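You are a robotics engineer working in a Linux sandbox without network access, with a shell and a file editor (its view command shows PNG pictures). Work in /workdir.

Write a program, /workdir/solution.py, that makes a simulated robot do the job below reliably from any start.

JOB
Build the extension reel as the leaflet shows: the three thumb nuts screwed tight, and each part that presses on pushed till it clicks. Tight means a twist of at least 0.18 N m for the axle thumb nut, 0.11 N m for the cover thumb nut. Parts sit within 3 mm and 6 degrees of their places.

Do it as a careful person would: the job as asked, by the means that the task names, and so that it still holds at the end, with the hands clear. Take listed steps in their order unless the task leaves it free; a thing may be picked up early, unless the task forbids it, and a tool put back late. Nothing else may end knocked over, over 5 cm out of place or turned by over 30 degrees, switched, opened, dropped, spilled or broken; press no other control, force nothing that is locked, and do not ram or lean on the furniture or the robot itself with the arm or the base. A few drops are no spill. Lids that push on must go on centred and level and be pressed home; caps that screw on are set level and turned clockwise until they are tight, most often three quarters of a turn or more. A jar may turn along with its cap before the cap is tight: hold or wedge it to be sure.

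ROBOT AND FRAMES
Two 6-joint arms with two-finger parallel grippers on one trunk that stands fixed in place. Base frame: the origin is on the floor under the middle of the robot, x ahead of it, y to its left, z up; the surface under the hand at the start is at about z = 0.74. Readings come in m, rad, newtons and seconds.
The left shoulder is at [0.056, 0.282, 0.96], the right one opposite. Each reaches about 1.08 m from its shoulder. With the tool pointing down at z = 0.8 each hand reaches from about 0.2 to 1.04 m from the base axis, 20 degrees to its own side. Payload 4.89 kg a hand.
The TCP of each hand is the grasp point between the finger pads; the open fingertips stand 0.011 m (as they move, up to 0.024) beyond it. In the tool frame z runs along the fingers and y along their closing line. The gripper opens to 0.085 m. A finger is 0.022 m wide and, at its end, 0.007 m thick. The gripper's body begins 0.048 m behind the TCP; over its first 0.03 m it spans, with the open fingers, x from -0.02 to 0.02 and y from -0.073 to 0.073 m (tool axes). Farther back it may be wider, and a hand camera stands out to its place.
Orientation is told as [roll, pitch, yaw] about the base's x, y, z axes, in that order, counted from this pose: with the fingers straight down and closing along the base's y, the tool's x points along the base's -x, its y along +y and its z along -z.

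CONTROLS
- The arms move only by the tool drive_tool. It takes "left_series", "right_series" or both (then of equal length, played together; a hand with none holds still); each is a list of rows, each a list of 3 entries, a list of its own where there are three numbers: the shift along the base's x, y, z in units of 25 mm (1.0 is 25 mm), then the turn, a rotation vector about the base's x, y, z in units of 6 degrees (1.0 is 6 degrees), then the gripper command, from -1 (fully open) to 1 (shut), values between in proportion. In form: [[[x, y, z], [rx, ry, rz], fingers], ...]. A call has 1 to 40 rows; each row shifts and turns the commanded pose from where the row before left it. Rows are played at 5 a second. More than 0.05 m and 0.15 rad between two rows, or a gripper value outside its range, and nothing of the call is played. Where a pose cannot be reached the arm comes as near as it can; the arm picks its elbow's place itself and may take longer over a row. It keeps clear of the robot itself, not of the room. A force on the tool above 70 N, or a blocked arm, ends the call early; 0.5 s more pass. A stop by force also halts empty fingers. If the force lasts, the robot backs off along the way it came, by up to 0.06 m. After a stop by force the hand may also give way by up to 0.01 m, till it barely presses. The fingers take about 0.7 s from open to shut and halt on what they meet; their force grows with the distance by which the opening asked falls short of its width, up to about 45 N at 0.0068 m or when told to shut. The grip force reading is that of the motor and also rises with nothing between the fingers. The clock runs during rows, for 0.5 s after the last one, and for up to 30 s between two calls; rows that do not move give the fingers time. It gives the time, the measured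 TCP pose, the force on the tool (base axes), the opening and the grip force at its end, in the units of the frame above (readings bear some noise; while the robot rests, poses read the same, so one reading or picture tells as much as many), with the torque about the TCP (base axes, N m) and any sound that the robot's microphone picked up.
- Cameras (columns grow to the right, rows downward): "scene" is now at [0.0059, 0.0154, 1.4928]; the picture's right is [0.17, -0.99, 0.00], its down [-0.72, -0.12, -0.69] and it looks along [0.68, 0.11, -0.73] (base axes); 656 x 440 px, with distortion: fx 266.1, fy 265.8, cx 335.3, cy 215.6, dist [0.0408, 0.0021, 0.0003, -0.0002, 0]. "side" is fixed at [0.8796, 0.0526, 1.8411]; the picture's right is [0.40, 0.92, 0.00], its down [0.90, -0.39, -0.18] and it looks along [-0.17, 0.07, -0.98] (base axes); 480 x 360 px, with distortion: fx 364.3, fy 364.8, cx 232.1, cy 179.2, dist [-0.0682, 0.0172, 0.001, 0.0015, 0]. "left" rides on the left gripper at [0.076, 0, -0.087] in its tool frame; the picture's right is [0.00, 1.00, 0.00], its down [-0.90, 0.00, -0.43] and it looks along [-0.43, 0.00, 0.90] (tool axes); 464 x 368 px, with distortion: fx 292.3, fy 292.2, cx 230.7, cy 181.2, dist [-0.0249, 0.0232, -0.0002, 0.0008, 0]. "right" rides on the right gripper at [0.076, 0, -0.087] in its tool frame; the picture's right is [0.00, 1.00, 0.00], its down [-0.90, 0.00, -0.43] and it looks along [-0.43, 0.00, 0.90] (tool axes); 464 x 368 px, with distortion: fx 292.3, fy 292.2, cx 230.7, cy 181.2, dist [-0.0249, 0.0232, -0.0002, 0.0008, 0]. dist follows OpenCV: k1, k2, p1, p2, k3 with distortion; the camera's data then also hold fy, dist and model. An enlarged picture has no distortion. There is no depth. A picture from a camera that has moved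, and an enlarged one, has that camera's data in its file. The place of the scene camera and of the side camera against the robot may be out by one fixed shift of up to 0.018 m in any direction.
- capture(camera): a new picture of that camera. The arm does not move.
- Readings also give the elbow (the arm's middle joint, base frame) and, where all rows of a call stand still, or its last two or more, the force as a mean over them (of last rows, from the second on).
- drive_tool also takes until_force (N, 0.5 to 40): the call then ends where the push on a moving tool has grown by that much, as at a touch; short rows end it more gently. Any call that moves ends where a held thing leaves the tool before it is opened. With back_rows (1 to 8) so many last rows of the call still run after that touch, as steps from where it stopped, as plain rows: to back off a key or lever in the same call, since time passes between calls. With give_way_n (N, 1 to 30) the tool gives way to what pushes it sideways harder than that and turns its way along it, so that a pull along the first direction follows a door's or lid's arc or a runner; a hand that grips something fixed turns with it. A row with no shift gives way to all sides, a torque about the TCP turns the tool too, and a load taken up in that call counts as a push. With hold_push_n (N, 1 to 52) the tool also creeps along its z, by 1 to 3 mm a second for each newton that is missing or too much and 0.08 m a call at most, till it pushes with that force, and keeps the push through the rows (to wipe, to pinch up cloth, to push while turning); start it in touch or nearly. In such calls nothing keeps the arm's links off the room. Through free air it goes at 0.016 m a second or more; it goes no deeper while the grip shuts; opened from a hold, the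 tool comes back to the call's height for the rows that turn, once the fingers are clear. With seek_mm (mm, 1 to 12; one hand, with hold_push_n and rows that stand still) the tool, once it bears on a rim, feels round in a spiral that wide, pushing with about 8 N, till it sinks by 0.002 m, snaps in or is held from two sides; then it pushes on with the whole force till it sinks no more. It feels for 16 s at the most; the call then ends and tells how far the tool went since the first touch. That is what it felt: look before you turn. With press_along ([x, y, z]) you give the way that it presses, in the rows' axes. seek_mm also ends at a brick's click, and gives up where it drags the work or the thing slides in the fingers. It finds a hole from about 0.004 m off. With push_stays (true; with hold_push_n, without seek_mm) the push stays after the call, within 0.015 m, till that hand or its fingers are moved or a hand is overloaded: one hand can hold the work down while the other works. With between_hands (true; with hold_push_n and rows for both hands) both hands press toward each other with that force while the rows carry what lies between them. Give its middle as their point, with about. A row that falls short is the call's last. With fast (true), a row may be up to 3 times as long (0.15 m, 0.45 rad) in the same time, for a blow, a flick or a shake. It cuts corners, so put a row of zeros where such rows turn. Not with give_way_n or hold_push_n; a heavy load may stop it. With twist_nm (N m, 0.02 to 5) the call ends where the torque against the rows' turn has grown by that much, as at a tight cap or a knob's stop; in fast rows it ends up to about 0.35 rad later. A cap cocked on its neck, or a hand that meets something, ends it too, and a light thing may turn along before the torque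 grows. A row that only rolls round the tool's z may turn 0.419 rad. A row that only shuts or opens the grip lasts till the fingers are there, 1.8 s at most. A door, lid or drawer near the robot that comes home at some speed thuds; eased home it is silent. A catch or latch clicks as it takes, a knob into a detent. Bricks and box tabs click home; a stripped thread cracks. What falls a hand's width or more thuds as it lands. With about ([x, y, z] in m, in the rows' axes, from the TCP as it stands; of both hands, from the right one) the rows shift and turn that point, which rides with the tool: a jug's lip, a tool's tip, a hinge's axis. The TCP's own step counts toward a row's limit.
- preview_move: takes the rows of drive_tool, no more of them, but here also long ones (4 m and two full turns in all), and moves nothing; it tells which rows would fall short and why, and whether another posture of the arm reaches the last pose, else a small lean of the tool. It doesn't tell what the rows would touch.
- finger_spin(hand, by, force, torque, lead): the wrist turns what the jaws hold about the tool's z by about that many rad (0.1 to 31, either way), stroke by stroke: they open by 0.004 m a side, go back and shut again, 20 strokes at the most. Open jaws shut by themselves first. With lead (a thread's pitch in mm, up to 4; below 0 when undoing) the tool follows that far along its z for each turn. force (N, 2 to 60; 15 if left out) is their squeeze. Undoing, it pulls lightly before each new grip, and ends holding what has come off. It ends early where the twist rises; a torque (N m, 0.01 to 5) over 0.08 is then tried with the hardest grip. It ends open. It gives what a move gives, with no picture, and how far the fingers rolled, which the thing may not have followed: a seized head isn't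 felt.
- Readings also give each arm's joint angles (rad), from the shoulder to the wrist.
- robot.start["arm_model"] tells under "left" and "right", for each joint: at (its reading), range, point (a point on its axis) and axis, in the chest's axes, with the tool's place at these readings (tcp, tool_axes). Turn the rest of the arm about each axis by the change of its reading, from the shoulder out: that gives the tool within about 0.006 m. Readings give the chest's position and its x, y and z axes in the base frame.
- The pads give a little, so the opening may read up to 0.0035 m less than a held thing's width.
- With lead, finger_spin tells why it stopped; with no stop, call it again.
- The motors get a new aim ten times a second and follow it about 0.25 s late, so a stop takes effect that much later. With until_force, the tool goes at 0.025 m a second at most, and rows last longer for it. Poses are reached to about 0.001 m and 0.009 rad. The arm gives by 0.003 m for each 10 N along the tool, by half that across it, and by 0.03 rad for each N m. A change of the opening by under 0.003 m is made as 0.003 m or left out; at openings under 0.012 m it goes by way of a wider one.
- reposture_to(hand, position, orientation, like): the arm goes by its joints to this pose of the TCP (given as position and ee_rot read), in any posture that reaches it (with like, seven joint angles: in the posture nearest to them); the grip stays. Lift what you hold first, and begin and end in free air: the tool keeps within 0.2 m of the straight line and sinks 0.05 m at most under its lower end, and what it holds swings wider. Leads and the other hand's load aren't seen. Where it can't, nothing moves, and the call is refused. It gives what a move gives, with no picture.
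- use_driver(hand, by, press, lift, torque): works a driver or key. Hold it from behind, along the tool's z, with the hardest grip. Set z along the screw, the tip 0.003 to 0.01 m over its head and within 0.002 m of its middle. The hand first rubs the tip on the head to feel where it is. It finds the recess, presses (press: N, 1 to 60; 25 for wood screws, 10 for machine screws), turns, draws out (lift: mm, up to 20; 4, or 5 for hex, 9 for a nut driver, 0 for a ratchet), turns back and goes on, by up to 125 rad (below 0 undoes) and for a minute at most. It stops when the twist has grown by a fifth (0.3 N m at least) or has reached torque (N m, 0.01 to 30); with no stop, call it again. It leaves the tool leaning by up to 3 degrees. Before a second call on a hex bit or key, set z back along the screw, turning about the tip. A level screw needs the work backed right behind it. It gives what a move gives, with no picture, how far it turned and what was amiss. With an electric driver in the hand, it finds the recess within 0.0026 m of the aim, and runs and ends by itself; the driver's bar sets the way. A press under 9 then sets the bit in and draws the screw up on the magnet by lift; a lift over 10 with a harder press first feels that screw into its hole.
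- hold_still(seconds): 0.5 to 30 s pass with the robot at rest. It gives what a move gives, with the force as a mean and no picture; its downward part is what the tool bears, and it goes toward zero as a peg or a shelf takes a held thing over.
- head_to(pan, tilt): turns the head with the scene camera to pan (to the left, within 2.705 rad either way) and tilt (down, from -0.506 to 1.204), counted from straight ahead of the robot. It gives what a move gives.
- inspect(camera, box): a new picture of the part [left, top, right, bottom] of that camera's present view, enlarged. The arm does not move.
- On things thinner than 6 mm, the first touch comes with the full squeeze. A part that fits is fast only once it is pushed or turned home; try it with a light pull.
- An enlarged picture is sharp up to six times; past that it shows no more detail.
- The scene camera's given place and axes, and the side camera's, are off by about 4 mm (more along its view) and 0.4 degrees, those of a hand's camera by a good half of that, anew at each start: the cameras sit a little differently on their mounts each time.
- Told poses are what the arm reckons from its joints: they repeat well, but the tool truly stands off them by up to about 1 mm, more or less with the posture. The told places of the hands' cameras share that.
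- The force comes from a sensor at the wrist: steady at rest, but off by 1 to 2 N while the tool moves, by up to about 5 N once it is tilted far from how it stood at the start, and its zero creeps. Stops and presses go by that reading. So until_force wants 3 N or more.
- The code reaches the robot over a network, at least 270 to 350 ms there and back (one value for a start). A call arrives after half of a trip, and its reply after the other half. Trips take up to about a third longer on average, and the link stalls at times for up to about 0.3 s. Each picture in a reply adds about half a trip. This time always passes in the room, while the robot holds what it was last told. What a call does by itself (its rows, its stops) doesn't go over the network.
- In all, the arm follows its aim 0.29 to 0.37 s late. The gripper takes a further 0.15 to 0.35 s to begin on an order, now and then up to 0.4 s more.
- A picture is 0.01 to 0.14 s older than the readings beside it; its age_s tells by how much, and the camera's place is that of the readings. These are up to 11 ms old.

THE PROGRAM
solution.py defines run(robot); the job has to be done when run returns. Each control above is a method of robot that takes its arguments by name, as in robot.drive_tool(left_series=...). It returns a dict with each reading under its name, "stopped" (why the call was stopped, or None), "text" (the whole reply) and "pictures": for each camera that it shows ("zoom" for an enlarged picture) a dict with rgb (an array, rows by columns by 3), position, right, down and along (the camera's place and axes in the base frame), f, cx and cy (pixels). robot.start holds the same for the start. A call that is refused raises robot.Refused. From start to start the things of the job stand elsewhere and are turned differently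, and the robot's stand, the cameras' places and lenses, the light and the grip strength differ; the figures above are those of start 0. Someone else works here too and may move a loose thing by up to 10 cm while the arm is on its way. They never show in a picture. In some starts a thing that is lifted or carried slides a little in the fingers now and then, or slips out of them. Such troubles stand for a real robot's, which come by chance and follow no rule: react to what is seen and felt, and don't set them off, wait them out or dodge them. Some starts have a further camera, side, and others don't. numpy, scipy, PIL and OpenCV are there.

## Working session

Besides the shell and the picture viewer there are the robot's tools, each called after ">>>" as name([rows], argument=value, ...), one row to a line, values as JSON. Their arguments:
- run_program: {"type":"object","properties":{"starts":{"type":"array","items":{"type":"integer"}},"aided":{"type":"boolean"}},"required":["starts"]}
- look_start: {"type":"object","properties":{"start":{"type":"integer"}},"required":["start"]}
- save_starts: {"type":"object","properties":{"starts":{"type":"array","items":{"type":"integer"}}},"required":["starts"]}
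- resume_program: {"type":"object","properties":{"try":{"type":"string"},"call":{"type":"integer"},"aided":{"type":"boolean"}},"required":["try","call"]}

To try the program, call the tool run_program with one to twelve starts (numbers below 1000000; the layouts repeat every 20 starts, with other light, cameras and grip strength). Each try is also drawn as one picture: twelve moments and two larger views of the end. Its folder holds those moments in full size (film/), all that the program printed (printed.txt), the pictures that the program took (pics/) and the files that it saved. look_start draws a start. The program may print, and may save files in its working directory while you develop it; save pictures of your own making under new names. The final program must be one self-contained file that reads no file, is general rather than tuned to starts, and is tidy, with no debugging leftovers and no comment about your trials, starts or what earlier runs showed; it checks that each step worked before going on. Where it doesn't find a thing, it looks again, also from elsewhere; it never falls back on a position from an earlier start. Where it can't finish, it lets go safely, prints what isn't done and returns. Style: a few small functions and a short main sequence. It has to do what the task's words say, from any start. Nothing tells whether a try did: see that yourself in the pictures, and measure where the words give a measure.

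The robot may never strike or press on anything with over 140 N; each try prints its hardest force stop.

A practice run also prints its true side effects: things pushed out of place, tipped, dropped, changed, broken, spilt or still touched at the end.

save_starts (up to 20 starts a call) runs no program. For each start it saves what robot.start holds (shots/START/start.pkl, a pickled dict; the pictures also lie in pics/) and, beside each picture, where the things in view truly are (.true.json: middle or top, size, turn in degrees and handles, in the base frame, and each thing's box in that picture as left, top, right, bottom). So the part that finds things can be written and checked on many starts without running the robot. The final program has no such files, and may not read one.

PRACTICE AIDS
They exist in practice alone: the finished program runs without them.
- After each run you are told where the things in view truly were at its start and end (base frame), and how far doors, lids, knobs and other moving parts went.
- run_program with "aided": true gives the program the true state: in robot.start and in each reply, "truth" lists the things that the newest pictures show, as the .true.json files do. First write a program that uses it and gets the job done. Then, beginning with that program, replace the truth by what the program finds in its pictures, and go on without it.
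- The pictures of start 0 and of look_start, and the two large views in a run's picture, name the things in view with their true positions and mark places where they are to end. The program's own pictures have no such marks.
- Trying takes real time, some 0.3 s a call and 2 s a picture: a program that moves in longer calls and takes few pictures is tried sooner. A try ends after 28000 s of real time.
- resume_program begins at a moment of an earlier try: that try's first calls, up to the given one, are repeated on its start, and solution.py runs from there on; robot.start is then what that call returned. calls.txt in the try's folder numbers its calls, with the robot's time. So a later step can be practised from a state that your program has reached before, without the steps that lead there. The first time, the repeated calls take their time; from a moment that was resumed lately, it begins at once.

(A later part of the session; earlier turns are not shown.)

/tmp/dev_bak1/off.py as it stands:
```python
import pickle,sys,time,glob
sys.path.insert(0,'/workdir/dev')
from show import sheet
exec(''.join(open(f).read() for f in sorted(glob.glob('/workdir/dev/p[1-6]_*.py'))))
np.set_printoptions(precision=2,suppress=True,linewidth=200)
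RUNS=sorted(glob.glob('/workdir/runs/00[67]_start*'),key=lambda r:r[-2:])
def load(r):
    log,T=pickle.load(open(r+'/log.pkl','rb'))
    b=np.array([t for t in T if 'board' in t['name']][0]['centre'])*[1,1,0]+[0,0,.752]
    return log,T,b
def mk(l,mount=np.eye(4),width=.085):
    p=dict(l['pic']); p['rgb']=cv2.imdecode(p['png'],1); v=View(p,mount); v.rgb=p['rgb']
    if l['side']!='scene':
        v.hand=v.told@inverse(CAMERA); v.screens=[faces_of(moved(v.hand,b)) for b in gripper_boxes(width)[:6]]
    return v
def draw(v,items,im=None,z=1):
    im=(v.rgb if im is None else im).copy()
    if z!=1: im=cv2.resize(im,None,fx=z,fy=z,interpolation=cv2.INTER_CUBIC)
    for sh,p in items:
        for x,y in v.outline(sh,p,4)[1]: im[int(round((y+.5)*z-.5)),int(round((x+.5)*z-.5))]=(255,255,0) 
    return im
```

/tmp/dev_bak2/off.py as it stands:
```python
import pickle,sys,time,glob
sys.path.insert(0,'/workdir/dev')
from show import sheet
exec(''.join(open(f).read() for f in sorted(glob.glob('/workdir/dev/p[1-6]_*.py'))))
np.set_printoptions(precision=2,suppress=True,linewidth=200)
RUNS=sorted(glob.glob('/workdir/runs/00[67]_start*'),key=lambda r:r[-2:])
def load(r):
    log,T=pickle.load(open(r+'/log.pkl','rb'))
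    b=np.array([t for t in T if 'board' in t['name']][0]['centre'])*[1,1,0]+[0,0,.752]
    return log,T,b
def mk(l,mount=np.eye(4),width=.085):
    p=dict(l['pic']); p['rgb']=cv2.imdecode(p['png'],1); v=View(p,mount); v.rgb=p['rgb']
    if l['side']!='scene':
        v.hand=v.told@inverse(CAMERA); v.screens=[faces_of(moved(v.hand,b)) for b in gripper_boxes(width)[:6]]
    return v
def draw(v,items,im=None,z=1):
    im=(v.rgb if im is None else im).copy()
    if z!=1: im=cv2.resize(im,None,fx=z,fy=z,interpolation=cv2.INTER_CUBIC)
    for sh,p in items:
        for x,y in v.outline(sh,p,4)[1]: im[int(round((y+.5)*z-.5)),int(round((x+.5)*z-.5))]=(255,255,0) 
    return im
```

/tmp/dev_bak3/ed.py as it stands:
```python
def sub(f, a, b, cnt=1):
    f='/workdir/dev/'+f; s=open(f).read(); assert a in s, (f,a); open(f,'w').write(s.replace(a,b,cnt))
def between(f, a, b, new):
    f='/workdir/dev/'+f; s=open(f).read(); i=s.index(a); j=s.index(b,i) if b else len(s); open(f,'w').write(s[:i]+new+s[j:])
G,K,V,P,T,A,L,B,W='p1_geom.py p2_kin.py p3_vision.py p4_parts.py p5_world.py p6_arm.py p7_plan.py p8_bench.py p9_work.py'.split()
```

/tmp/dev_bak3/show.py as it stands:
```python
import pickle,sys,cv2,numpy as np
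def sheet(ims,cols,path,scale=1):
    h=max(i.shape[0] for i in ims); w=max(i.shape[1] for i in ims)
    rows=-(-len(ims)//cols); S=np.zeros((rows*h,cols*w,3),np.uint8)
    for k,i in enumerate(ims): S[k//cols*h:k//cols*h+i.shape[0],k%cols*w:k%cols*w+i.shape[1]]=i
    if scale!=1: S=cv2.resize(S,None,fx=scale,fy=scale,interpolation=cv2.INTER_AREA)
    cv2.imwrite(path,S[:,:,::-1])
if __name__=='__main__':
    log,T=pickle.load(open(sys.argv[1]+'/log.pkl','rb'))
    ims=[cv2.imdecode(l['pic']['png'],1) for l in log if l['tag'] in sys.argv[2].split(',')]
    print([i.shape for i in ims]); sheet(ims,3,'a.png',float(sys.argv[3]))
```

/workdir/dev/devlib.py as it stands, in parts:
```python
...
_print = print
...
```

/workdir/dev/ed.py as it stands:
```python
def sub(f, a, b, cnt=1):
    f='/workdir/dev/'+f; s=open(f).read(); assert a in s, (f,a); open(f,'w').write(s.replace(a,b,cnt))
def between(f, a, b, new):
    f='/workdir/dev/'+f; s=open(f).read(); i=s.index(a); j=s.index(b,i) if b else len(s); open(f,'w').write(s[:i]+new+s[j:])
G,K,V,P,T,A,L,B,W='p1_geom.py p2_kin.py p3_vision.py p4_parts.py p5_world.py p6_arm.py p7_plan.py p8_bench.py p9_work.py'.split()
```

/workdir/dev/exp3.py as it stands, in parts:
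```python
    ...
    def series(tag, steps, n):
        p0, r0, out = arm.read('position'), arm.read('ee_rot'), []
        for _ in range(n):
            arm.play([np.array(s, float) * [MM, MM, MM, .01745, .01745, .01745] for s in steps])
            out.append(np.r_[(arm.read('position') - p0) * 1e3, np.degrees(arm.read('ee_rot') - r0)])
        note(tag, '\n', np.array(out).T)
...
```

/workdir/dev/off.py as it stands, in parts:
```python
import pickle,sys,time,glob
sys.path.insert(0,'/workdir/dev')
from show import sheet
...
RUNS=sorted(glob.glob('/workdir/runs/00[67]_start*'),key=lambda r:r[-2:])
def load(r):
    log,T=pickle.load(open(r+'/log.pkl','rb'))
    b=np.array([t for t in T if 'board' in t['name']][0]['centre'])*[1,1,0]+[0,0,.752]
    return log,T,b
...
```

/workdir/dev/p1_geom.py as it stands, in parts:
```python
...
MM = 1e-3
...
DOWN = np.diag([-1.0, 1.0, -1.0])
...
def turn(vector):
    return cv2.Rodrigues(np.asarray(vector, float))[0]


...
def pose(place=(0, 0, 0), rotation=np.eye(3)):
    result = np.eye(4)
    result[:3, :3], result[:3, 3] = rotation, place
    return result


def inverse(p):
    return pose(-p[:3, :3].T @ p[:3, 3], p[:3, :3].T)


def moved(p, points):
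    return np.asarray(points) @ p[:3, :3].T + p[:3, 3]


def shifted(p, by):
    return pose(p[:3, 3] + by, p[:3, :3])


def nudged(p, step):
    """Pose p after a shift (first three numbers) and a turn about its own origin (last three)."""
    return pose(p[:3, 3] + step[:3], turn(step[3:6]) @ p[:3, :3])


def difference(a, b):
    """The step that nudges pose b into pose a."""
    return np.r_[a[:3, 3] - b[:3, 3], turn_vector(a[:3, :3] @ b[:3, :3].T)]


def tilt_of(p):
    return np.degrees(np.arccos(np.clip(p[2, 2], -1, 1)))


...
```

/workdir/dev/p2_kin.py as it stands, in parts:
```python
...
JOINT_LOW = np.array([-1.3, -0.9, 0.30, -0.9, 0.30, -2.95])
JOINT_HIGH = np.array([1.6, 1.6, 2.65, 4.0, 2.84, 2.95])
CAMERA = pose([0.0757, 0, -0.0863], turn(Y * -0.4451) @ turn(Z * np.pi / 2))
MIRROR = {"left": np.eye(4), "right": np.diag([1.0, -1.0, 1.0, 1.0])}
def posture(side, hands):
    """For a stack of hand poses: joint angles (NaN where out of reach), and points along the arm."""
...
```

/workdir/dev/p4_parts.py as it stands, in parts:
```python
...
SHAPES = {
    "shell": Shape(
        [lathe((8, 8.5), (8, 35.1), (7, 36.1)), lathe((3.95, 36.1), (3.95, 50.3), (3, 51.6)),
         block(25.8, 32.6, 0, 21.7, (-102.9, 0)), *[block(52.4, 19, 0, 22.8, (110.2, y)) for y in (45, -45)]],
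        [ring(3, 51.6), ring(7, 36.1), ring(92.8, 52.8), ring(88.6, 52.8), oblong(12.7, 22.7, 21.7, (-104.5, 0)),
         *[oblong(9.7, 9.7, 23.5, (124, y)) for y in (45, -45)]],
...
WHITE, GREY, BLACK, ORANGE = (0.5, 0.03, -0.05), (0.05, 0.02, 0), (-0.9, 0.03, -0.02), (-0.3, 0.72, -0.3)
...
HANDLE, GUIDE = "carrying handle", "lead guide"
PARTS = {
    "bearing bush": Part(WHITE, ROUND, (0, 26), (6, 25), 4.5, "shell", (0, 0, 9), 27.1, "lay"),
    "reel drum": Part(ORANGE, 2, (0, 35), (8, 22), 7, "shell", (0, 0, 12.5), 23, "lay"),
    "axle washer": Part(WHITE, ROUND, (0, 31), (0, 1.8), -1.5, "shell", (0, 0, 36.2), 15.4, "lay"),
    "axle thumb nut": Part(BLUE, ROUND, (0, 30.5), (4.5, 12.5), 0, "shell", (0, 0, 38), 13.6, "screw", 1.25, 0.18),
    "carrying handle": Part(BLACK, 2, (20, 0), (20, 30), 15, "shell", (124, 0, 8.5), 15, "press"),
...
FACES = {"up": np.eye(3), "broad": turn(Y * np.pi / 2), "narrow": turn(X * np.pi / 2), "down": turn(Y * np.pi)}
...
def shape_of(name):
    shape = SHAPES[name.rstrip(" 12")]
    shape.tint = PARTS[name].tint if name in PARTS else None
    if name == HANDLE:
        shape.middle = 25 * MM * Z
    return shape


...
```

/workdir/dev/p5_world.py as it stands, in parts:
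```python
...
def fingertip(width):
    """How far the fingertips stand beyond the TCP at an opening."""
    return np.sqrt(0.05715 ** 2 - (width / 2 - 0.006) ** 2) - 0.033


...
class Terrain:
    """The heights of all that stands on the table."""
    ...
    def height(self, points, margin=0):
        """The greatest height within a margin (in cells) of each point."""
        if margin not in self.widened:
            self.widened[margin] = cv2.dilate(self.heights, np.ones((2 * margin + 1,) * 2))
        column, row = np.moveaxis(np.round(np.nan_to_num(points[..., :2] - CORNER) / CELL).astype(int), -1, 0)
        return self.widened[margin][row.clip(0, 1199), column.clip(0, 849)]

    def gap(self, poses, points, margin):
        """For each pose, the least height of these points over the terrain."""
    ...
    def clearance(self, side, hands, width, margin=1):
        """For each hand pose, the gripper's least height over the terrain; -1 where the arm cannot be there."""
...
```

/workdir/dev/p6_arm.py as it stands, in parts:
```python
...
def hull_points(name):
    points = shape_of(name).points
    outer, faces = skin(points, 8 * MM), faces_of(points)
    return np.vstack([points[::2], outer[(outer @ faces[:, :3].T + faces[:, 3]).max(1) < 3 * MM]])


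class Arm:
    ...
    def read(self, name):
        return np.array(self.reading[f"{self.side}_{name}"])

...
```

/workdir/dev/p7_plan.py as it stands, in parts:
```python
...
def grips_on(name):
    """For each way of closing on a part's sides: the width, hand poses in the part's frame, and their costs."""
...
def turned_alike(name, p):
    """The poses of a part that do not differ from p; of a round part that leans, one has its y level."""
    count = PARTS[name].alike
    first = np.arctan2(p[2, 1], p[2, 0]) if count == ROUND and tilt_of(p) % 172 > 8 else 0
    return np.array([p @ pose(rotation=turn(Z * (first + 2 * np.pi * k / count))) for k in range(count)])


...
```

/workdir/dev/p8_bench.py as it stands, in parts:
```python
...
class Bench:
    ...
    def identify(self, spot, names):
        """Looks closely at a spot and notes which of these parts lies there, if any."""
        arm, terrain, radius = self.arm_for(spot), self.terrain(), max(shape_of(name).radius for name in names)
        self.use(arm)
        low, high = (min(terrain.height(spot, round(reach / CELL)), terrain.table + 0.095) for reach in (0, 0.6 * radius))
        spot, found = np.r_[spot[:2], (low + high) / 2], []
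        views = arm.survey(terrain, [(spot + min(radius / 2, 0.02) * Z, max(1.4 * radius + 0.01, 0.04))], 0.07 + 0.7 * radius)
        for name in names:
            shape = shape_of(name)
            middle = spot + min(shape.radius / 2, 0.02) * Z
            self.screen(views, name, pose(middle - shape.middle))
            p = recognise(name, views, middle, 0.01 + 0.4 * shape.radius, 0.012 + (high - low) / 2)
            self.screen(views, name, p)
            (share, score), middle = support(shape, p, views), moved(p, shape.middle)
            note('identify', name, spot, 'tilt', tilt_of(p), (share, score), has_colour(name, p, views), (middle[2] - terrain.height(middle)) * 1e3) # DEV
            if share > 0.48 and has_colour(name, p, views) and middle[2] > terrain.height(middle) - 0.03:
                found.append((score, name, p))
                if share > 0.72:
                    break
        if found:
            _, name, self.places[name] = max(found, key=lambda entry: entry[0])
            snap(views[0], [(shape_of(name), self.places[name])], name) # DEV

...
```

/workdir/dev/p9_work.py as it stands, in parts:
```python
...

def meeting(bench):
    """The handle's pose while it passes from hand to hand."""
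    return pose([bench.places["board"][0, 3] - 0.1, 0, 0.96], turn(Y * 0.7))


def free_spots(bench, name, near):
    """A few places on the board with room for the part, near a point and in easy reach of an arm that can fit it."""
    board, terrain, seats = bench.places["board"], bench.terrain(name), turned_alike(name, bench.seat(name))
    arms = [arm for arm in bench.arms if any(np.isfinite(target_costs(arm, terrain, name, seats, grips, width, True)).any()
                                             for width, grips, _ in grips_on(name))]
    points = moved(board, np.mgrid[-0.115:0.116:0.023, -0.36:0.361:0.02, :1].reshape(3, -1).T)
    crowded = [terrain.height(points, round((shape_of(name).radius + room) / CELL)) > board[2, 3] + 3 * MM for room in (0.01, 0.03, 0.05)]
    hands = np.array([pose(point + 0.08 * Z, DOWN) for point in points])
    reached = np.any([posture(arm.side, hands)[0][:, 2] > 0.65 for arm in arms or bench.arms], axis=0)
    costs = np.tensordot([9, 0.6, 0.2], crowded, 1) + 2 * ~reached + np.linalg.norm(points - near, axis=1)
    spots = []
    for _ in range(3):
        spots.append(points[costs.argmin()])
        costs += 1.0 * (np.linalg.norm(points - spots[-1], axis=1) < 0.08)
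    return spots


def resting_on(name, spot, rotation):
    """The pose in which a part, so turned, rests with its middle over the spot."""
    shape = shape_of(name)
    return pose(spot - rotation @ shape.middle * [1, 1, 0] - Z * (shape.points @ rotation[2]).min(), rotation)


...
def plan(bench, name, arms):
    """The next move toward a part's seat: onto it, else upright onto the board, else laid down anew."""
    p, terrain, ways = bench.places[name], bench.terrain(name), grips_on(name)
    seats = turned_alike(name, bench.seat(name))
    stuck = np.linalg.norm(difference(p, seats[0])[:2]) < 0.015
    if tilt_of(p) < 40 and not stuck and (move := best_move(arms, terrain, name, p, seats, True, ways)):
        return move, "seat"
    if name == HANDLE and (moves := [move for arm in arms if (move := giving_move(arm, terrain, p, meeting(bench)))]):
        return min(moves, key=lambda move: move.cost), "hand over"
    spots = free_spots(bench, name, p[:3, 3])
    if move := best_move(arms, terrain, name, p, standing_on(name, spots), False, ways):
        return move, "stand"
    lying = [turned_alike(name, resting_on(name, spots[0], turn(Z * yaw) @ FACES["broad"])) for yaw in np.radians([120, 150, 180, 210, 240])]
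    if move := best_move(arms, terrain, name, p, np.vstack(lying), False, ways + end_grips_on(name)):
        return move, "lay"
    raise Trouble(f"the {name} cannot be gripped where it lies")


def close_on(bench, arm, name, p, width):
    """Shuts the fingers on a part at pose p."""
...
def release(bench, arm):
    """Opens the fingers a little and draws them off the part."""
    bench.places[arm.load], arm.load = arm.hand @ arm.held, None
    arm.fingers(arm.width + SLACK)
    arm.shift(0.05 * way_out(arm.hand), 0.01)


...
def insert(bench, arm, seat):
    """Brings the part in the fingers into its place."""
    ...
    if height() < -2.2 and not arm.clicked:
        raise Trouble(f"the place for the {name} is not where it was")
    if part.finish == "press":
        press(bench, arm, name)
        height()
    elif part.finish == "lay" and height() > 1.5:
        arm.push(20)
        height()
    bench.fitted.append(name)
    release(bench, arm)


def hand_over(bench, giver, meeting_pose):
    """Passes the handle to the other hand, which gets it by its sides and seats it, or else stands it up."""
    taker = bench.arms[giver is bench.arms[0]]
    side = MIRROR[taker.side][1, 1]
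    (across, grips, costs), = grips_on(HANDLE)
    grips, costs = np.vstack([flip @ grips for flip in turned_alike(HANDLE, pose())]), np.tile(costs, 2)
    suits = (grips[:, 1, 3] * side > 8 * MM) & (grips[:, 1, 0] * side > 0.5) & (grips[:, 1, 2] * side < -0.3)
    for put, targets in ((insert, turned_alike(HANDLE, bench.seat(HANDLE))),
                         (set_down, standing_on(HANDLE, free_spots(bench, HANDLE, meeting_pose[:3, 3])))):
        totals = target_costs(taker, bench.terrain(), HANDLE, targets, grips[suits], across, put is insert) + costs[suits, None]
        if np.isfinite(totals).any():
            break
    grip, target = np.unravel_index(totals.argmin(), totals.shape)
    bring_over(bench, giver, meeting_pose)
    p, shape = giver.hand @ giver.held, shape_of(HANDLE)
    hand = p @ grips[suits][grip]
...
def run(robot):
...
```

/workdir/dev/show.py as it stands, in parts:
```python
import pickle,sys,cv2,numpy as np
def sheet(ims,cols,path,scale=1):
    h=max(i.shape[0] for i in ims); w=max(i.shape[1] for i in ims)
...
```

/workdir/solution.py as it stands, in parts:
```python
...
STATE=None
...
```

```bash
cd /workdir/dev && cat > /tmp/e.py <<'E'
import sys; sys.path.insert(0,'/workdir/dev')
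from ed import *
sub(B,'''            _, name, self.places[name] = max(found, key=lambda entry: entry[0])
''','''            _, name, p = max(found, key=lambda entry: entry[0])
            self.places[name] = p
''')
sub(W,'''    bench.fitted.append(name)
    release(bench, arm)
''','''    reached = shifted(seat, max(height(), 0) * MM * Z)
    release(bench, arm)
    bench.places[name] = reached
    bench.fitted.append(name)
''')
E
python3 /tmp/e.py; cat > dry.py <<'E'
"""kinematic dry run: dry.py MODE first last   (MODE: real | rand | slip)"""
import sys,os; sys.path.insert(0,'/workdir/dev')
from off import *
import traceback
from multiprocessing import Pool
from scipy.spatial.transform import Rotation as Ro
T0=time.time(); STATE=None; Rec=lambda r:r; LOGS=[]; _print=print
def note(*a):
    if a[0] in('TROUBLE','FAILED','DETOUR','PLAN','BAD'): LOGS.append(' '.join(str(x) for x in (a[:5] if a[0]=='PLAN' else a)))
def print(*a): pass
Wp=pickle.load(open('/workdir/dev/places.pkl','rb')); Rf={**pickle.load(open('/workdir/dev/fits0.pkl','rb')),**pickle.load(open('/workdir/dev/fits1.pkl','rb'))}
def layout(k):
    r=RUNS[k%20]; pl=dict(Wp[r]); pl['shell']=shifted(pl['shell'],-.6*MM*Z); pl['board']=shifted(pl['board'],-.6*MM*Z)
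    for (rr,tag),p in Rf.items():
        if rr==r: pl[tag[0] if tag[0] in PARTS else tag[0]+(' 2' if tag[0]+' 1' in pl else ' 1')]=p
    if pl['axle washer'][2,2]<0: pl['axle washer']=pl['axle washer']@pose([0,0,.0018],turn(X*np.pi))
    return pl
def terr(skip=()): return Terrain({k:v for k,v in TRUE.items() if k not in skip},TRUE['board'][2,3]-.012)
def drop(name,xy,rng,spread):
    t=terr([name]); sh=shape_of(name)
    for k in range(300):
        face=FACES['up'] if PARTS[name].tint==ORANGE or 'washer' in name else FACES[rng.choice(['up','down','broad','broad','narrow'] if name!=HANDLE else ['broad','broad','down'])]
        if 'axle thumb' in name and rng.random()<.7: face=FACES[rng.choice(['up','down'])]
        p=resting_on(name,np.r_[xy+rng.normal(size=2)*spread*(1+k/100),0],turn(Z*rng.uniform(0,7))@face)
        pts=moved(p,hull_points(name)); h=t.height(pts,0); low=pts[:,2]<.003
        if p[0,3]<TRUE['board'][0,3]-.18 or p[0,3]>TRUE['board'][0,3]+.2 or h.max()>.83: continue
        z=(h-pts[:,2]).max()
        if z-h[low].min()<.003 or (PARTS[name].tint==ORANGE and k>30): return shifted(p,z*Z)
    return shifted(p,z*Z)
def nearest(shape,p,lim=.03):
    for k in ('board','leaflet'):
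        if shape is SHAPES[k]: return TRUE[k]
    c=[k for k in PARTS if shape_of(k) is shape]
    if not c: return TRUE['shell']
    k=min(c,key=lambda k:np.linalg.norm(moved(TRUE[k],shape.middle)-moved(p,shape.middle)))
    if np.linalg.norm(moved(TRUE[k],shape.middle)-moved(p,shape.middle))>lim: return None
    return min(turned_alike(k,TRUE[k]),key=lambda q:np.linalg.norm(difference(q,p)[3:]))
def refine(shape,p,*a,**k): q=nearest(shape,p); return p if q is None else q
def guess(shape,rot,middle,*a): return refine(shape,pose(middle-rot[0]@shape.middle,rot[0]))
def support(shape,p,v): return (.2,0) if nearest(shape,p,.003) is None else (.8,300)
has_colour=lambda *a:True
pin_down=lambda n,p,v:p
def recognise(n,v,spot,*a): p=pose(spot-shape_of(n).middle); q=nearest(shape_of(n),p,.06); return p if q is None else q
class Chart:
    def __init__(s,*a): pass
    def spots(s,name,places,hint=None):
        sh=shape_of(name)
        for k in PARTS:
            m=moved(TRUE[k],sh.middle)
            if shape_of(k) is sh and not any(shape_of(o) is sh and np.linalg.norm(moved(q,sh.middle)-m)<.01 for o,q in places.items()): yield m
class Fake:
    class Refused(Exception): pass
    def __init__(s,seed,slip):
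        s.rng=np.random.default_rng(seed); s.slip=slip; s.h={'left':pose([.55,.27,1.06],DOWN),'right':pose([.57,-.18,1.04],DOWN)}
        s.w={k:.085 for k in s.h}; s.load={}; s.tq=0; s.t=None; s.n=0; s.rows=0; s.due=None
        s.start=dict(s.reading(),pictures={k:dict(f=292,cx=230,cy=181,rgb=np.zeros((368,464,3))) for k in('left','right','scene')})
    def reading(s,**k):
        d=dict(stopped=None,text='twist',heard=None); s.n+=1
        for a,h in s.h.items(): d.update({a+'_position':h[:3,3],a+'_ee_rot':Ro.from_matrix(h[:3,:3]@DOWN).as_euler('xyz'),a+'_grip_width':s.w[a],a+'_contact_force':np.zeros(3),a+'_wrist_torque':Z*s.tq,a+'_finger_force':0})
        return dict(d,**k)
    def head_to(s,**k): return s.reading()
    def finger_spin(s,hand,**k):
        n=min((k for k in PARTS if 'nut' in k),key=lambda k:np.linalg.norm(TRUE[k][:3,3]-s.h[hand][:3,3])); TRUE[n]=s.seat(n); s.t=None; return s.reading()
    def inspect(s,camera,box):
        c=s.h.get(camera,s.h['left'])@CAMERA
        return s.reading(pictures=dict(zoom=dict(rgb=np.full((36,46,3),128),position=c[:3,3],right=c[:3,0],down=c[:3,1],along=c[:3,2],f=20,cx=23,cy=18)))
    def seat(s,n):
        c=[TRUE[PARTS[k].base]@pose(np.array(PARTS[k].seat)*MM) for k in PARTS if shape_of(k) is shape_of(n)]
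        return min(c,key=lambda q:np.linalg.norm(q[:3,3]-TRUE[n][:3,3]))
    def drive_tool(s,until_force=None,hold_push_n=None,seek_mm=None,press_along=None,**series):
        (key,rows),=series.items(); a=key[:-7]
        for sh,ro,g in rows:
            s.rows+=1; sh=np.array(sh)*.025; ro=np.radians(ro)*6
            if np.linalg.norm(sh)>.05 or np.linalg.norm(ro)>(.419 if not sh.any() else .15): note('BAD','row',sh,ro); raise s.Refused('row')
            old=s.h[a]; h=s.h[a]=nudged(old,np.r_[sh,ro]); w=(1-g)/2*.085
            lo=JOINT_LOW.copy(); JOINT_LOW[:]-=.22; JOINT_HIGH[:]+=.15; bad=np.isnan(posture(a,h)[0]).any(); JOINT_LOW[:]=lo; JOINT_HIGH[:]-=.15
            if bad: note('BAD','unreachable',a,h[:3,3]); s.h[a]=old; return s.reading()
            if a in s.load and w>s.w[a]+1e-4: del s.load[a]; s.t=None
            if a not in s.load:
                if w<s.w[a]-1e-4:
                    for n in PARTS:
                        q=moved(inverse(h)@TRUE[n],hull_points(n) if PARTS[n].tint!=ORANGE else shape_of(n).solids[1 if 'drum'==n[-4:] else 2]); q=q[(np.abs(q[:,0])<(.012 if PARTS[n].tint!=ORANGE else .04))&(q[:,2]<fingertip(w)+.012)&(q[:,2]>-.03)]
                        if len(q) and -s.w[a]/2-.002<q[:,1].min() and q[:,1].max()<s.w[a]/2+.002 and np.ptp(q[:,1])>w and s.w[a]<.08:
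                            s.load[a]=n,inverse(h)@TRUE[n]; w=w+.008 if w>1e-4 else .02; s.t=None; s.due=s.rows+s.rng.integers(4,22) if s.rng.random()<s.slip and sum(x in 'nut drum cover' for x in '')==0 else None; break
                s.w[a]=w
            if a in s.load: n,held=s.load[a]; TRUE[n]=h@held
            if s.t is None: s.t=terr([l[0] for l in s.load.values()])
            if hold_push_n:
                if ro.any(): s.tq+=.03; continue
                if a in s.load and 'nut' not in n: TRUE[n]=shifted(TRUE[n],(s.seat(n)-TRUE[n])[2,3]*Z); s.h[a]=TRUE[n]@inverse(held)
                s.tq=0; return s.reading(heard='snap')
            JOINT_LOW[:]-=.3; JOINT_HIGH[:]+=.2; room=gap=s.t.clearance(a,h,s.w[a],0)[0]; JOINT_LOW[:]=lo; JOINT_HIGH[:]-=.2
            if a in s.load:
                if s.due and s.rows>=s.due and np.linalg.norm(sh)>.005 and len(s.load)==1:
                    del s.load[a]; s.w[a]=w; TRUE[n]=drop(n,TRUE[n][:2,3],s.rng,.03); s.t=None; note('BAD','slip',n,(inverse(TRUE['shell'])@TRUE[n])[:3,3].round(3).tolist(),round(tilt_of(TRUE[n]))); return s.reading(stopped='left the tool')
                d=difference(TRUE[n],s.seat(n)); part=PARTS[n]
                if np.linalg.norm(d[:2])<.003 and tilt_of(TRUE[n])<5: gap=d[2]-{'lay':0,'press':1.1,'screw':part.entry-6}[part.finish]*MM*(sh[2]<0)
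                else: gap=min(room+.001,s.t.gap(h[None],moved(held,hull_points(n)),0)[0])
            if gap<0 and until_force and sh[2]<0:
                s.h[a]=shifted(h,min(-gap,-sh[2])*Z)
                if a in s.load: TRUE[n]=s.h[a]@held
                return s.reading(stopped='force')
            if min(gap,room)<-.003 and sh[2]<=.002: note('BAD','hit',a,s.load.get(a,[0])[0],round(gap,3),round(room,3),h[:3,3].round(3).tolist()); break
        return s.reading()
def one(k):
    global TRUE
    TRUE=layout(k); del LOGS[:]; rng=np.random.default_rng(k); t0=time.time()
    if MODE=='rand':
        for n in PARTS:
            if PARTS[n].tint!=ORANGE: TRUE[n]=drop(n,TRUE[n][:2,3],rng,.05)
    first=dict(TRUE); r=Fake(k,.3*(MODE=='slip'))
    try: run(r)
    except Exception: LOGS.append('CRASH '+traceback.format_exc()[-600:])
    pickle.dump((first,TRUE,LOGS),open('/tmp/dry_%d.pkl'%k,'wb'))
    odd=[l for i,l in enumerate(LOGS) if not l.startswith('PLAN') and l not in LOGS[:i] and 'left the tool' not in l and 'come up' not in l]
    if MODE=='slip' and not any(l.startswith(('FAILED','CRASH')) for l in odd): odd=[l for l in odd if 'BAD slip' not in l]
    return '%d: %d calls %d plans %.0fs '%(k,r.n,sum(l.startswith('PLAN') for l in LOGS),time.time()-t0)+' | '.join(odd[-6:])[:600]
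if __name__=='__main__':
    MODE=sys.argv[1]; ks=range(int(sys.argv[2]),int(sys.argv[3])) if len(sys.argv)>3 else eval(sys.argv[2])
    for l in Pool(2).imap(one,ks): _print(l,flush=True)
E
time OMP_NUM_THREADS=1 timeout 550 python3 dry.py real 0 2
```

```text
0: 1 calls 0 plans 0s CRASH Traceback (most recent call last):
  File "/workdir/dev/dry.py", line 112, in one
    try: run(r)
         ~~~^^^
  File "<string>", line 1716, in run
NameError: name 'Rec' is not defined. Did you mean: 'RED'?

1: 1 calls 0 plans 0s CRASH Traceback (most recent call last):
  File "/workdir/dev/dry.py", line 112, in one
    try: run(r)
         ~~~^^^
  File "<string>", line 1716, in run
NameError: name 'Rec' is not defined. Did you mean: 'RED'?

real	0m0.951s
user	0m0.538s
sys	0m0.141s
```

```bash
cd /workdir/dev && sed -i "s#^from off import \*#exec(open('/workdir/dev/off.py').read())#" dry.py && time OMP_NUM_THREADS=1 timeout 550 python3 dry.py real 0 2
```

```text
0: 430 calls 9 plans 35s BAD hit left 0 -0.02 -0.02 [0.818, 0.508, 0.77] | TROUBLE the fingers missed the bearing bush | BAD hit left 0 -0.023 -0.023 [0.818, 0.508, 0.767] | FAILED all attempts at this step came to nothing
1: 430 calls 9 plans 36s BAD hit left 0 -0.017 -0.017 [0.708, 0.353, 0.774] | TROUBLE the fingers missed the bearing bush | BAD hit left 0 -0.012 -0.012 [0.708, 0.353, 0.778] | BAD hit left 0 -0.023 -0.023 [0.703, 0.358, 0.768] | FAILED all attempts at this step came to nothing
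real	0m36.389s
user	1m7.777s
sys	0m1.421s
```

```bash
cd /workdir/dev && python3 - <<'E'
s=open('dry.py').read()
i=s.index("                if w<s.w[a]-1e-4:\n"); j=s.index("                s.w[a]=w\n")
s=s[:i]+'''                if s.want:
                    nm,p,wd=s.want; s.want=None
                    for n in PARTS:
                        if shape_of(n) is shape_of(nm) and np.linalg.norm(moved(TRUE[n],shape_of(n).middle)-moved(p,shape_of(n).middle))<.004:
                            s.load[a]=n,inverse(h)@TRUE[n]; w=wd; s.t=None; s.due=s.rows+s.rng.integers(4,22) if s.rng.random()<s.slip else None
'''+s[j:]
s=s.replace("s.due=None\n","s.due=None; s.want=None\n",1)
s=s.replace("class Fake:","_close=close_on\ndef close_on(bench,arm,name,p,width): bench.robot.want=name,p,width; _close(bench,arm,name,p,width)\nclass Fake:")
s=s.replace("if min(gap,room)<-.003 and sh[2]<=.002:","if min(gap,room)<-.003 and sh[2]<=.002 and sh.any():")
open('dry.py','w').write(s)
E
time OMP_NUM_THREADS=1 timeout 550 python3 dry.py real 0 2
```

```text
0: 430 calls 6 plans 24s TROUBLE the right arm found no free way | TROUBLE the carrying handle cannot be gripped where it lies | BAD unreachable left [0.47 0.32 0.89] | FAILED all attempts at this step came to nothing
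1: 636 calls 16 plans 43s 
real	0m43.440s
user	1m4.168s
sys	0m1.592s
```

```bash
cd /workdir/dev && python3 - <<'E'
import pickle
print('\n'.join(pickle.load(open('/tmp/dry_0.pkl','rb'))[2][4:12]))
E
time OMP_NUM_THREADS=1 timeout 570 python3 dry.py real 2 20
```

```text
PLAN axle thumb nut left seat seat
PLAN carrying handle left hand over hand over
TROUBLE the right arm found no free way
TROUBLE the carrying handle cannot be gripped where it lies
TROUBLE the carrying handle cannot be gripped where it lies
BAD unreachable left [0.47 0.32 0.89]
TROUBLE the carrying handle cannot be gripped where it lies
TROUBLE the carrying handle cannot be gripped where it lies
2: 549 calls 13 plans 23s TROUBLE the fingers met something on their way to the carrying handle | FAILED all attempts at this step came to nothing
3: 410 calls 5 plans 19s TROUBLE the right arm found no free way | TROUBLE the carrying handle cannot be gripped where it lies | FAILED all attempts at this step came to nothing
4: 497 calls 14 plans 28s TROUBLE the fingers met something on their way to the lead guide | FAILED all attempts at this step came to nothing
5: 444 calls 7 plans 25s TROUBLE the right arm found no free way | TROUBLE the carrying handle cannot be gripped where it lies | FAILED all attempts at this step came to nothing
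6: 563 calls 14 plans 24s TROUBLE the fingers met something on their way to the carrying handle | FAILED all attempts at this step came to nothing
7: 410 calls 5 plans 19s TROUBLE the left arm found no free way | TROUBLE the carrying handle cannot be gripped where it lies | FAILED all attempts at this step came to nothing
8: 410 calls 5 plans 20s TROUBLE the left arm found no free way | TROUBLE the carrying handle cannot be gripped where it lies | FAILED all attempts at this step came to nothing
9: 410 calls 5 plans 22s TROUBLE the left arm found no free way | TROUBLE the carrying handle cannot be gripped where it lies | FAILED all attempts at this step came to nothingmultiprocessing.pool.RemoteTraceback: 
"""
Traceback (most recent call last):
  File "/workdir/dev/dry.py", line 109, in one
    TRUE=layout(k); del LOGS[:]; rng=np.random.default_rng(k); t0=time.time()
  File "/workdir/dev/dry.py", line 13, in layout
    r=RUNS[k%20]; pl=dict(Wp[r]); pl['shell']=shifted(pl['shell'],-.6*MM*Z); pl['board']=shifted(pl['board'],-.6*MM*Z)
      ~~~~^^^^^^
IndexError: list index out of range
"""

The above exception was the direct cause of the following exception:

Traceback (most recent call last):
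  File "/workdir/dev/dry.py", line 122, in <module>
    for l in Pool(2).imap(one,ks): _print(l,flush=True)
             ~~~~~~~~~~~~^^^^^^^^
IndexError: list index out of range

real	1m33.983s
user	2m52.752s
sys	0m1.518s
```

```bash
cd /workdir/dev && cat > /tmp/t.py <<'E'
exec(open('/workdir/dev/dry.py').read().split("if __name__")[0])
_print([r[-2:] for r in RUNS])
(across, grips, costs), = grips_on(HANDLE)
grips=np.vstack([flip @ grips for flip in turned_alike(HANDLE, pose())])
for side,nm in ((1,'left'),(-1,'right')):
  suits = (grips[:, 1, 3] * side > 8 * MM) & (grips[:, 1, 0] * side > 0.5) & (grips[:, 1, 2] * side < -0.3)
  G=grips[suits]; u=np.unique(G[:,:3,2].round(2),axis=0,return_index=True)[1]
  for g in G[u]:
    _print(nm,g[:3,2],[posture(nm,pose([x,0,.96],turn(Y*.7))@g@pose(-.15*Z))[0][0].round(1).tolist() for x in (.56,.62,.7)])
for k in (2,4):
    first,T,L=pickle.load(open('/tmp/dry_%d.pkl'%k,'rb')); _print(L[-3:])
E
python3 /tmp/t.py | cut -c1-220; python3 - <<'E'
import json,glob,pickle,numpy as np
np.set_printoptions(precision=2,suppress=True)
R=pickle.load(open('/workdir/dev/fits0.pkl','rb'))
for (r,tag),p in R.items():
    if p[2,2]<.9:
        for f in glob.glob('/workdir/shots/%d/pics/*scene.true.json'%(int(r[-2:])%20)):
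            for t in json.load(open(f))['things']:
                if np.allclose(t['centre'],tag[1],atol=.003): print(tag[0][-6:],t.get('yaw'),t['tilt'],'axis az %.0f'%np.degrees(np.arctan2(p[1,2],p[0,2])),p[2,:2],end=' | ')
E
```

```text
['20', '22', '23', '24', '26', '28', '30', '35', '37', '39']
left [-0.   -0.83 -0.56] [[-0.1, 0.5, 1.3, 1.0, 0.6, -1.7], [-0.1, 0.7, 1.1, 1.0, 0.6, -1.7], [-0.1, 0.9, 0.7, 0.8, 0.6, -1.7]]
left [-0.   -0.83  0.56] [[nan, nan, nan, nan, nan, nan], [nan, nan, nan, nan, nan, nan], [nan, nan, nan, nan, nan, nan]]
left [-0.   -0.71 -0.71] [[-0.0, 0.6, 1.1, 1.0, 0.8, -1.6], [-0.0, 0.8, 0.8, 0.9, 0.8, -1.6], [nan, nan, nan, nan, nan, nan]]
left [-0.   -0.71  0.71] [[nan, nan, nan, nan, nan, nan], [nan, nan, nan, nan, nan, nan], [nan, nan, nan, nan, nan, nan]]
left [-0.   -0.56 -0.83] [[0.1, 0.7, 0.8, 0.9, 0.9, -1.5], [0.1, 1.0, 0.3, 0.6, 0.9, -1.5], [nan, nan, nan, nan, nan, nan]]
left [-0.   -0.56  0.83] [[nan, nan, nan, nan, nan, nan], [nan, nan, nan, nan, nan, nan], [nan, nan, nan, nan, nan, nan]]
left [-0.   -0.38 -0.92] [[0.2, 0.9, 0.4, 0.7, 1.1, -1.4], [nan, nan, nan, nan, nan, nan], [nan, nan, nan, nan, nan, nan]]
left [-0.   -0.38  0.92] [[nan, nan, nan, nan, nan, nan], [nan, nan, nan, nan, nan, nan], [nan, nan, nan, nan, nan, nan]]
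right [ 0.    0.38 -0.92] [[0.2, 0.9, 0.4, 0.7, 1.1, -1.4], [nan, nan, nan, nan, nan, nan], [nan, nan, nan, nan, nan, nan]]
right [0.   0.38 0.92] [[nan, nan, nan, nan, nan, nan], [nan, nan, nan, nan, nan, nan], [nan, nan, nan, nan, nan, nan]]
right [ 0.    0.56 -0.83] [[0.1, 0.7, 0.8, 0.9, 0.9, -1.5], [0.1, 1.0, 0.3, 0.6, 0.9, -1.5], [nan, nan, nan, nan, nan, nan]]
right [0.   0.56 0.83] [[nan, nan, nan, nan, nan, nan], [nan, nan, nan, nan, nan, nan], [nan, nan, nan, nan, nan, nan]]
right [ 0.    0.71 -0.71] [[-0.0, 0.6, 1.1, 1.0, 0.8, -1.6], [-0.0, 0.8, 0.8, 0.9, 0.8, -1.6], [nan, nan, nan, nan, nan, nan]]
right [0.   0.71 0.71] [[nan, nan, nan, nan, nan, nan], [nan, nan, nan, nan, nan, nan], [nan, nan, nan, nan, nan, nan]]
right [ 0.    0.83 -0.56] [[-0.1, 0.5, 1.3, 1.0, 0.6, -1.7], [-0.1, 0.7, 1.1, 1.0, 0.6, -1.7], [-0.1, 0.9, 0.7, 0.8, 0.6, -1.7]]
right [0.   0.83 0.56] [[nan, nan, nan, nan, nan, nan], [nan, nan, nan, nan, nan, nan], [nan, nan, nan, nan, nan, nan]]
['PLAN carrying handle right hand over hand over', 'TROUBLE the fingers met something on their way to the carrying handle', 'FAILED all attempts at this step came to nothing']
['PLAN lead guide left stand stand', 'TROUBLE the fingers met something on their way to the lead guide', 'FAILED all attempts at this step came to nothing']
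mb nut -112.0 41 axis az 179 [0.04 0.66] |  guide -147.0 108 axis az 127 [-0.92  0.21] | washer -90.0 0 axis az -132 [0.02 0.06] | handle 76.0 90 axis az -14 [-1.   -0.01] | k grip -36.0 86 axis az -129 [-1.    0.04] | cutout 113.0 90 axis az 22 [1.   0.01] |  guide -109.0 90 axis az 161 [1.   0.01] | washer -90.0 0 axis az -126 [ 0.   -0.02] | handle -5.0 102 axis az -96 [0.98 0.  ] | cutout -128.0 90 axis az 141 [-1.   -0.01] | k grip 24.0 86 axis az -156 [ 1.   -0.01] | washer -90.0 0 axis az -143 [-0.05  0.04] |  guide 36.0 73 axis az -50 [-0.93 -0.23] | k grip 47.0 86 axis az -133 [ 0.03 -1.  ] | cutout 95.0 90 axis az 5 [-1.   -0.02] |  guide 72.0 90 axis az -18 [-1.  0.] | mb nut 92.0 39 axis az -7 [-0.07  0.63] | handle 125.0 83 axis az 34 [-0.98  0.17] | mb nut -12.0 90 axis az -102 [-1.    0.02] | k grip -124.0 86 axis az -10 [-0.03 -1.  ] | cutout 80.0 90 axis az -10 [-1. -0.] |  guide 103.0 90 axis az 13 [-1.  0.] | k grip 156.0 86 axis az 42 [ 1. -0.] | cutout 106.0 90 axis az 16 [-1.    0.01] | handle -118.0 87 axis az 153 [0.99 0.1 ] | mb nut -79.0 90 axis az 11 [-0.07 -1.  ] | 
```

```bash
cd /workdir/dev && cat > /tmp/e.py <<'E'
import sys; sys.path.insert(0,'/workdir/dev')
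from ed import *
between(W,'def meeting(','def free_spots','''def meeting(bench, giver):
    """The handle's pose while it passes from hand to hand, over the table."""
    return pose([min(bench.places["board"][0, 3] - 0.12, 0.64), -0.08 * MIRROR[giver.side][1, 1], 0.96], turn(Y * 0.7))


''')
sub(W,'meeting(bench)))]','meeting(bench, arm)))]')
sub(W,'''    for put, targets in ((insert''','''    suits &= np.isfinite(posture(taker.side, meeting_pose @ grips @ pose(-0.16 * Z))[0][:, 0])
    for put, targets in ((insert''')
s=open('dry.py').read()
s=s.replace('''    r=RUNS[k%20]; pl=dict(Wp[r])''','''    r=[r for r in RUNS if int(r[-2:])%20==k%20]
    if not r: return rough(k)
    r=r[0]; pl=dict(Wp[r])''')
s=s.replace("def terr(","""def rough(k):
    T=[]; rng=np.random.default_rng(k)
    for f in glob.glob('/workdir/shots/%d/pics/*.true.json'%(k%20)): T+=[t for t in json.load(open(f))['things'] if not any(np.allclose(t['centre'],o['centre'],atol=.003) for o in T)]
    c=[t for t in T if 'board' in t['name']][0]['centre']; b=pose([c[0]-.005,c[1],.752]); pl=dict(board=b,shell=b,leaflet=b@pose([.195,rng.uniform(-.03,.06),-.012]))
    for n in PARTS:
        t=[t for t in T if t['name']==n.rstrip(' 12')][n.endswith('2')]; sh=shape_of(n)
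        R=turn(Z*np.radians(t.get('yaw',0)+rng.choice([-90,90])))@turn(Y*np.radians(t['tilt'])); p=pose(t['centre']-R@(sh.points.min(0)+sh.points.max(0))/2,R)
        pts=moved(p,sh.points); pl[n]=shifted(p,(Terrain({'board':b},.74).height(pts)-pts[:,2]).max()*Z)
    return pl
_bring=bring
def bring(bench,name): bench.robot.now=name; bench.robot.t=None; _bring(bench,name)
def terr(""")
s=s.replace("s.t=terr([l[0] for l in s.load.values()])","s.t=terr([l[0] for l in s.load.values()]+[n for n in PARTS if s.now and shape_of(n) is shape_of(s.now) and not np.linalg.norm(difference(TRUE[n],s.seat(n))[:3])<.002])").replace("s.want=None\n","s.want=s.now=None\n",1)
open('dry.py','w').write(s)
E
python3 /tmp/e.py; time OMP_NUM_THREADS=1 timeout 570 python3 dry.py real 0 20
```

```text
0: 693 calls 19 plans 57s 
1: 677 calls 18 plans 52s 
2: 636 calls 16 plans 43s 
3: 644 calls 16 plans 47s 
4: 715 calls 20 plans 54s 
5: 661 calls 17 plans 47s 
6: 682 calls 19 plans 62s 
7: 645 calls 16 plans 49s 
8: 733 calls 21 plans 60s 
9: 537 calls 11 plans 40s BAD unreachable left [ 0.69 -0.02  0.84] | TROUBLE the left arm found no free way | BAD unreachable left [ 0.69 -0.02  1.21] | FAILED all attempts at this step came to nothing
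10: 765 calls 23 plans 61s 
11: 788 calls 10 plans 40s FAILED all attempts at this step came to nothing
12: 643 calls 16 plans 45s 
13: 661 calls 17 plans 49s 
14: 804 calls 11 plans 42s FAILED all attempts at this step came to nothing
15: 715 calls 20 plans 48s 
16: 803 calls 11 plans 43s FAILED all attempts at this step came to nothing
17: 713 calls 20 plans 53s 
18: 665 calls 17 plans 48s 
19: 698 calls 19 plans 50s 
real	8m32.231s
user	15m50.030s
sys	0m5.922s
```

```bash
cd /workdir/dev && python3 - <<'E'
import pickle,numpy as np
np.set_printoptions(precision=2,suppress=True)
for k in (9,11,14,16):
    f,T,L=pickle.load(open('/tmp/dry_%d.pkl'%k,'rb')); print(k,[l[:48] for l in L[5:14]])
    n=L[-2].split(' left')[0].split(' right')[0][5:]
    if n in T: print(n,(np.linalg.inv(T['shell'])@T[n])[:3].ravel())
E
```

```text
9 ['PLAN lead guide left lay lay', 'PLAN lead guide left stand stand', 'PLAN lead guide left seat seat', 'PLAN drum cover right seat seat', 'PLAN cover thumb nut 1 left seat seat', 'PLAN cover thumb nut 2 left seat seat', 'BAD unreachable left [ 0.69 -0.02  0.84]', 'BAD unreachable left [ 0.69 -0.02  0.84]', 'TROUBLE the left arm found no free way']
11 ['PLAN lead guide left stand stand', 'PLAN lead guide left seat seat', 'PLAN drum cover right seat seat', 'PLAN cover thumb nut 1 right seat seat', 'PLAN cover thumb nut 2 right seat seat', 'FAILED all attempts at this step came to nothing']
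cover thumb nut 2 [-1.   -0.   -0.    0.06 -0.   -1.   -0.    0.    0.    0.    1.    0.06]
14 ['PLAN lead guide left lay lay', 'PLAN lead guide left stand stand', 'PLAN lead guide left seat seat', 'PLAN drum cover right seat seat', 'PLAN cover thumb nut 1 right seat seat', 'PLAN cover thumb nut 2 right seat seat', 'FAILED all attempts at this step came to nothing']
cover thumb nut 2 [-1.   -0.   -0.    0.06 -0.   -1.   -0.    0.    0.    0.    1.    0.06]
16 ['PLAN carrying handle right hand over hand over', 'PLAN lead guide left stand stand', 'PLAN lead guide left seat seat', 'PLAN drum cover right seat seat', 'PLAN cover thumb nut 1 right seat seat', 'PLAN cover thumb nut 2 left seat seat', 'FAILED all attempts at this step came to nothing']
cover thumb nut 2 [-1.    0.    0.    0.06  0.   -1.    0.   -0.   -0.   -0.    1.    0.06]
```

```bash
cd /workdir/dev && cat > /tmp/t.py <<'E'
exec(open('/workdir/dev/dry.py').read().split("if __name__")[0])
for s in('left','right'): _print(s,[posture(s,pose([.7,0,.85],turn(Z*a)@DOWN))[0][0,5].round(2) for a in (0,.3)])
MODE='real'
n0=note
def note(*a):
    n0(*a)
    if a[0] in('standing','  twist','spun','  shut','ALIGN','BAD') and sum('nut 2' in l for l in LOGS): OUT.append(a)
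for k in (11,9):
    OUT=[]; one(k); _print(*OUT[:9],sep='\n')
E
OMP_NUM_THREADS=1 python3 /tmp/t.py | cut -c1-150
```

```text
left [np.float64(0.4), np.float64(0.7)]
right [np.float64(0.4), np.float64(0.1)]
('standing', 'cover thumb nut 2', array([-0. , -0. ,  4.7]), array([0., 0., 0.]))
('spun', array([-0.  , -0.  , 41.71]), 27.9)
('  shut', 0.0, array([0., 0., 0.]), array([0.  , 0.  , 0.24]), np.float64(0.24))
('  twist', np.float64(-92.29183118052579), np.float64(-0.18), np.float64(852.5133317742435), array([0., 0., 0.]))
('  twist', np.float64(-94.58366236104914), np.float64(-0.12), np.float64(852.5133317742435), array([0., 0., 0.]))
('  twist', np.float64(-96.87549354157238), np.float64(-0.06), np.float64(852.5133317742435), array([0., 0., 0.]))
('  twist', np.float64(-99.16732472209573), np.float64(0.0), np.float64(852.5133317742435), array([0., 0., 0.]))
('  twist', np.float64(-101.45915590261897), np.float64(0.06000000000000005), np.float64(852.5133317742435), array([0., 0., 0.]))
('  twist', np.float64(-103.75098708314232), np.float64(0.1200000000000001), np.float64(852.5133317742435), array([0., 0., 0.]))
('standing', 'cover thumb nut 2', array([-0. , -0. ,  4.7]), array([0., 0., 0.]))
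('spun', array([-0.  , -0.  , 41.71]), 27.9)
('  shut', 0.0, array([0., 0., 0.]), array([0.  , 0.  , 0.24]), np.float64(0.24))
('  twist', np.float64(87.70816881947634), np.float64(-0.18), np.float64(852.5133317742437), array([0., 0., 0.]))
('  twist', np.float64(85.416337638953), np.float64(-0.12), np.float64(852.5133317742437), array([0., 0., 0.]))
('  twist', np.float64(83.12450645842966), np.float64(-0.06), np.float64(852.5133317742437), array([0., 0., 0.]))
('  twist', np.float64(80.8326752779063), np.float64(0.0), np.float64(852.5133317742437), array([0., 0., 0.]))
('  twist', np.float64(78.54084409738296), np.float64(0.06000000000000005), np.float64(852.5133317742437), array([0., 0., 0.]))
('  twist', np.float64(76.24901291685961), np.float64(0.1200000000000001), np.float64(852.5133317742437), array([0., 0., 0.]))
```

```bash
cd /workdir/dev && sed -i "s/_print(\*OUT\[:9\],sep='\\\\n')/_print(*[o for o in OUT if o[0]!='  twist'][:9],sep='\\\\n')/" /tmp/t.py && OMP_NUM_THREADS=1 python3 /tmp/t.py | cut -c1-150; grep -n "roll\|\[0, 5\]\|angle / 2" p9_work.py
```

```text
left [np.float64(0.4), np.float64(0.7)]
right [np.float64(0.4), np.float64(0.1)]
('standing', 'cover thumb nut 2', array([-0. , -0. ,  4.7]), array([0., 0., 0.]))
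('spun', array([-0.  , -0.  , 41.71]), 27.9)
('  shut', 0.0, array([0., 0., 0.]), array([0.  , 0.  , 0.24]), np.float64(0.24))
('standing', 'cover thumb nut 2', array([-0., -0.,  0.]), array([0., 0., 0.]))
('ALIGN', 'drum cover', np.float64(-180.0))
('ALIGN', 'drum cover', np.float64(-180.0))
('ALIGN', 'drum cover', np.float64(-180.0))
('ALIGN', 'drum cover', np.float64(-180.0))
('ALIGN', 'drum cover', np.float64(-180.0))
('standing', 'cover thumb nut 2', array([-0. , -0. ,  4.7]), array([0., 0., 0.]))
('spun', array([-0.  , -0.  , 41.71]), 27.9)
('  shut', 0.0, array([0., 0., 0.]), array([0.  , 0.  , 0.24]), np.float64(0.24))
('standing', 'cover thumb nut 2', array([-0., -0., -0.]), array([0., 0., 0.]))
('ALIGN', 'drum cover', np.float64(-179.99999999999983))
('BAD', 'unreachable', 'left', array([ 0.69, -0.02,  0.84]))
('BAD', 'unreachable', 'left', array([ 0.69, -0.02,  0.84]))
('BAD', 'unreachable', 'left', array([ 0.69, -0.02,  1.21]))
('BAD', 'unreachable', 'left', array([ 0.69, -0.02,  1.21]))
288:def hover(bench, name, height, width, turns, roll=0.0, leans=(0,)):
291:    Of so many turns about that axis it takes one that is free and has the wrist near a roll."""
298:        cost = 0.2 * abs(angles[5] - roll) + 3 * max(0.6 - angles[2], 0) + 100 * max(3 * MM - room, 0) + 8 * lean
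343:    arm.play([np.r_[0, 0, 0, 0, 0, 0.4]] * int(max(0, (1.5 - posture(arm.side, arm.hand)[0][0, 5]) / 0.4)) + [REST])
371:    arm = hover(bench, name, (part.zone[0] + 2) * MM, part.widths[1] * MM, 4 // part.alike, angle / 2)
```

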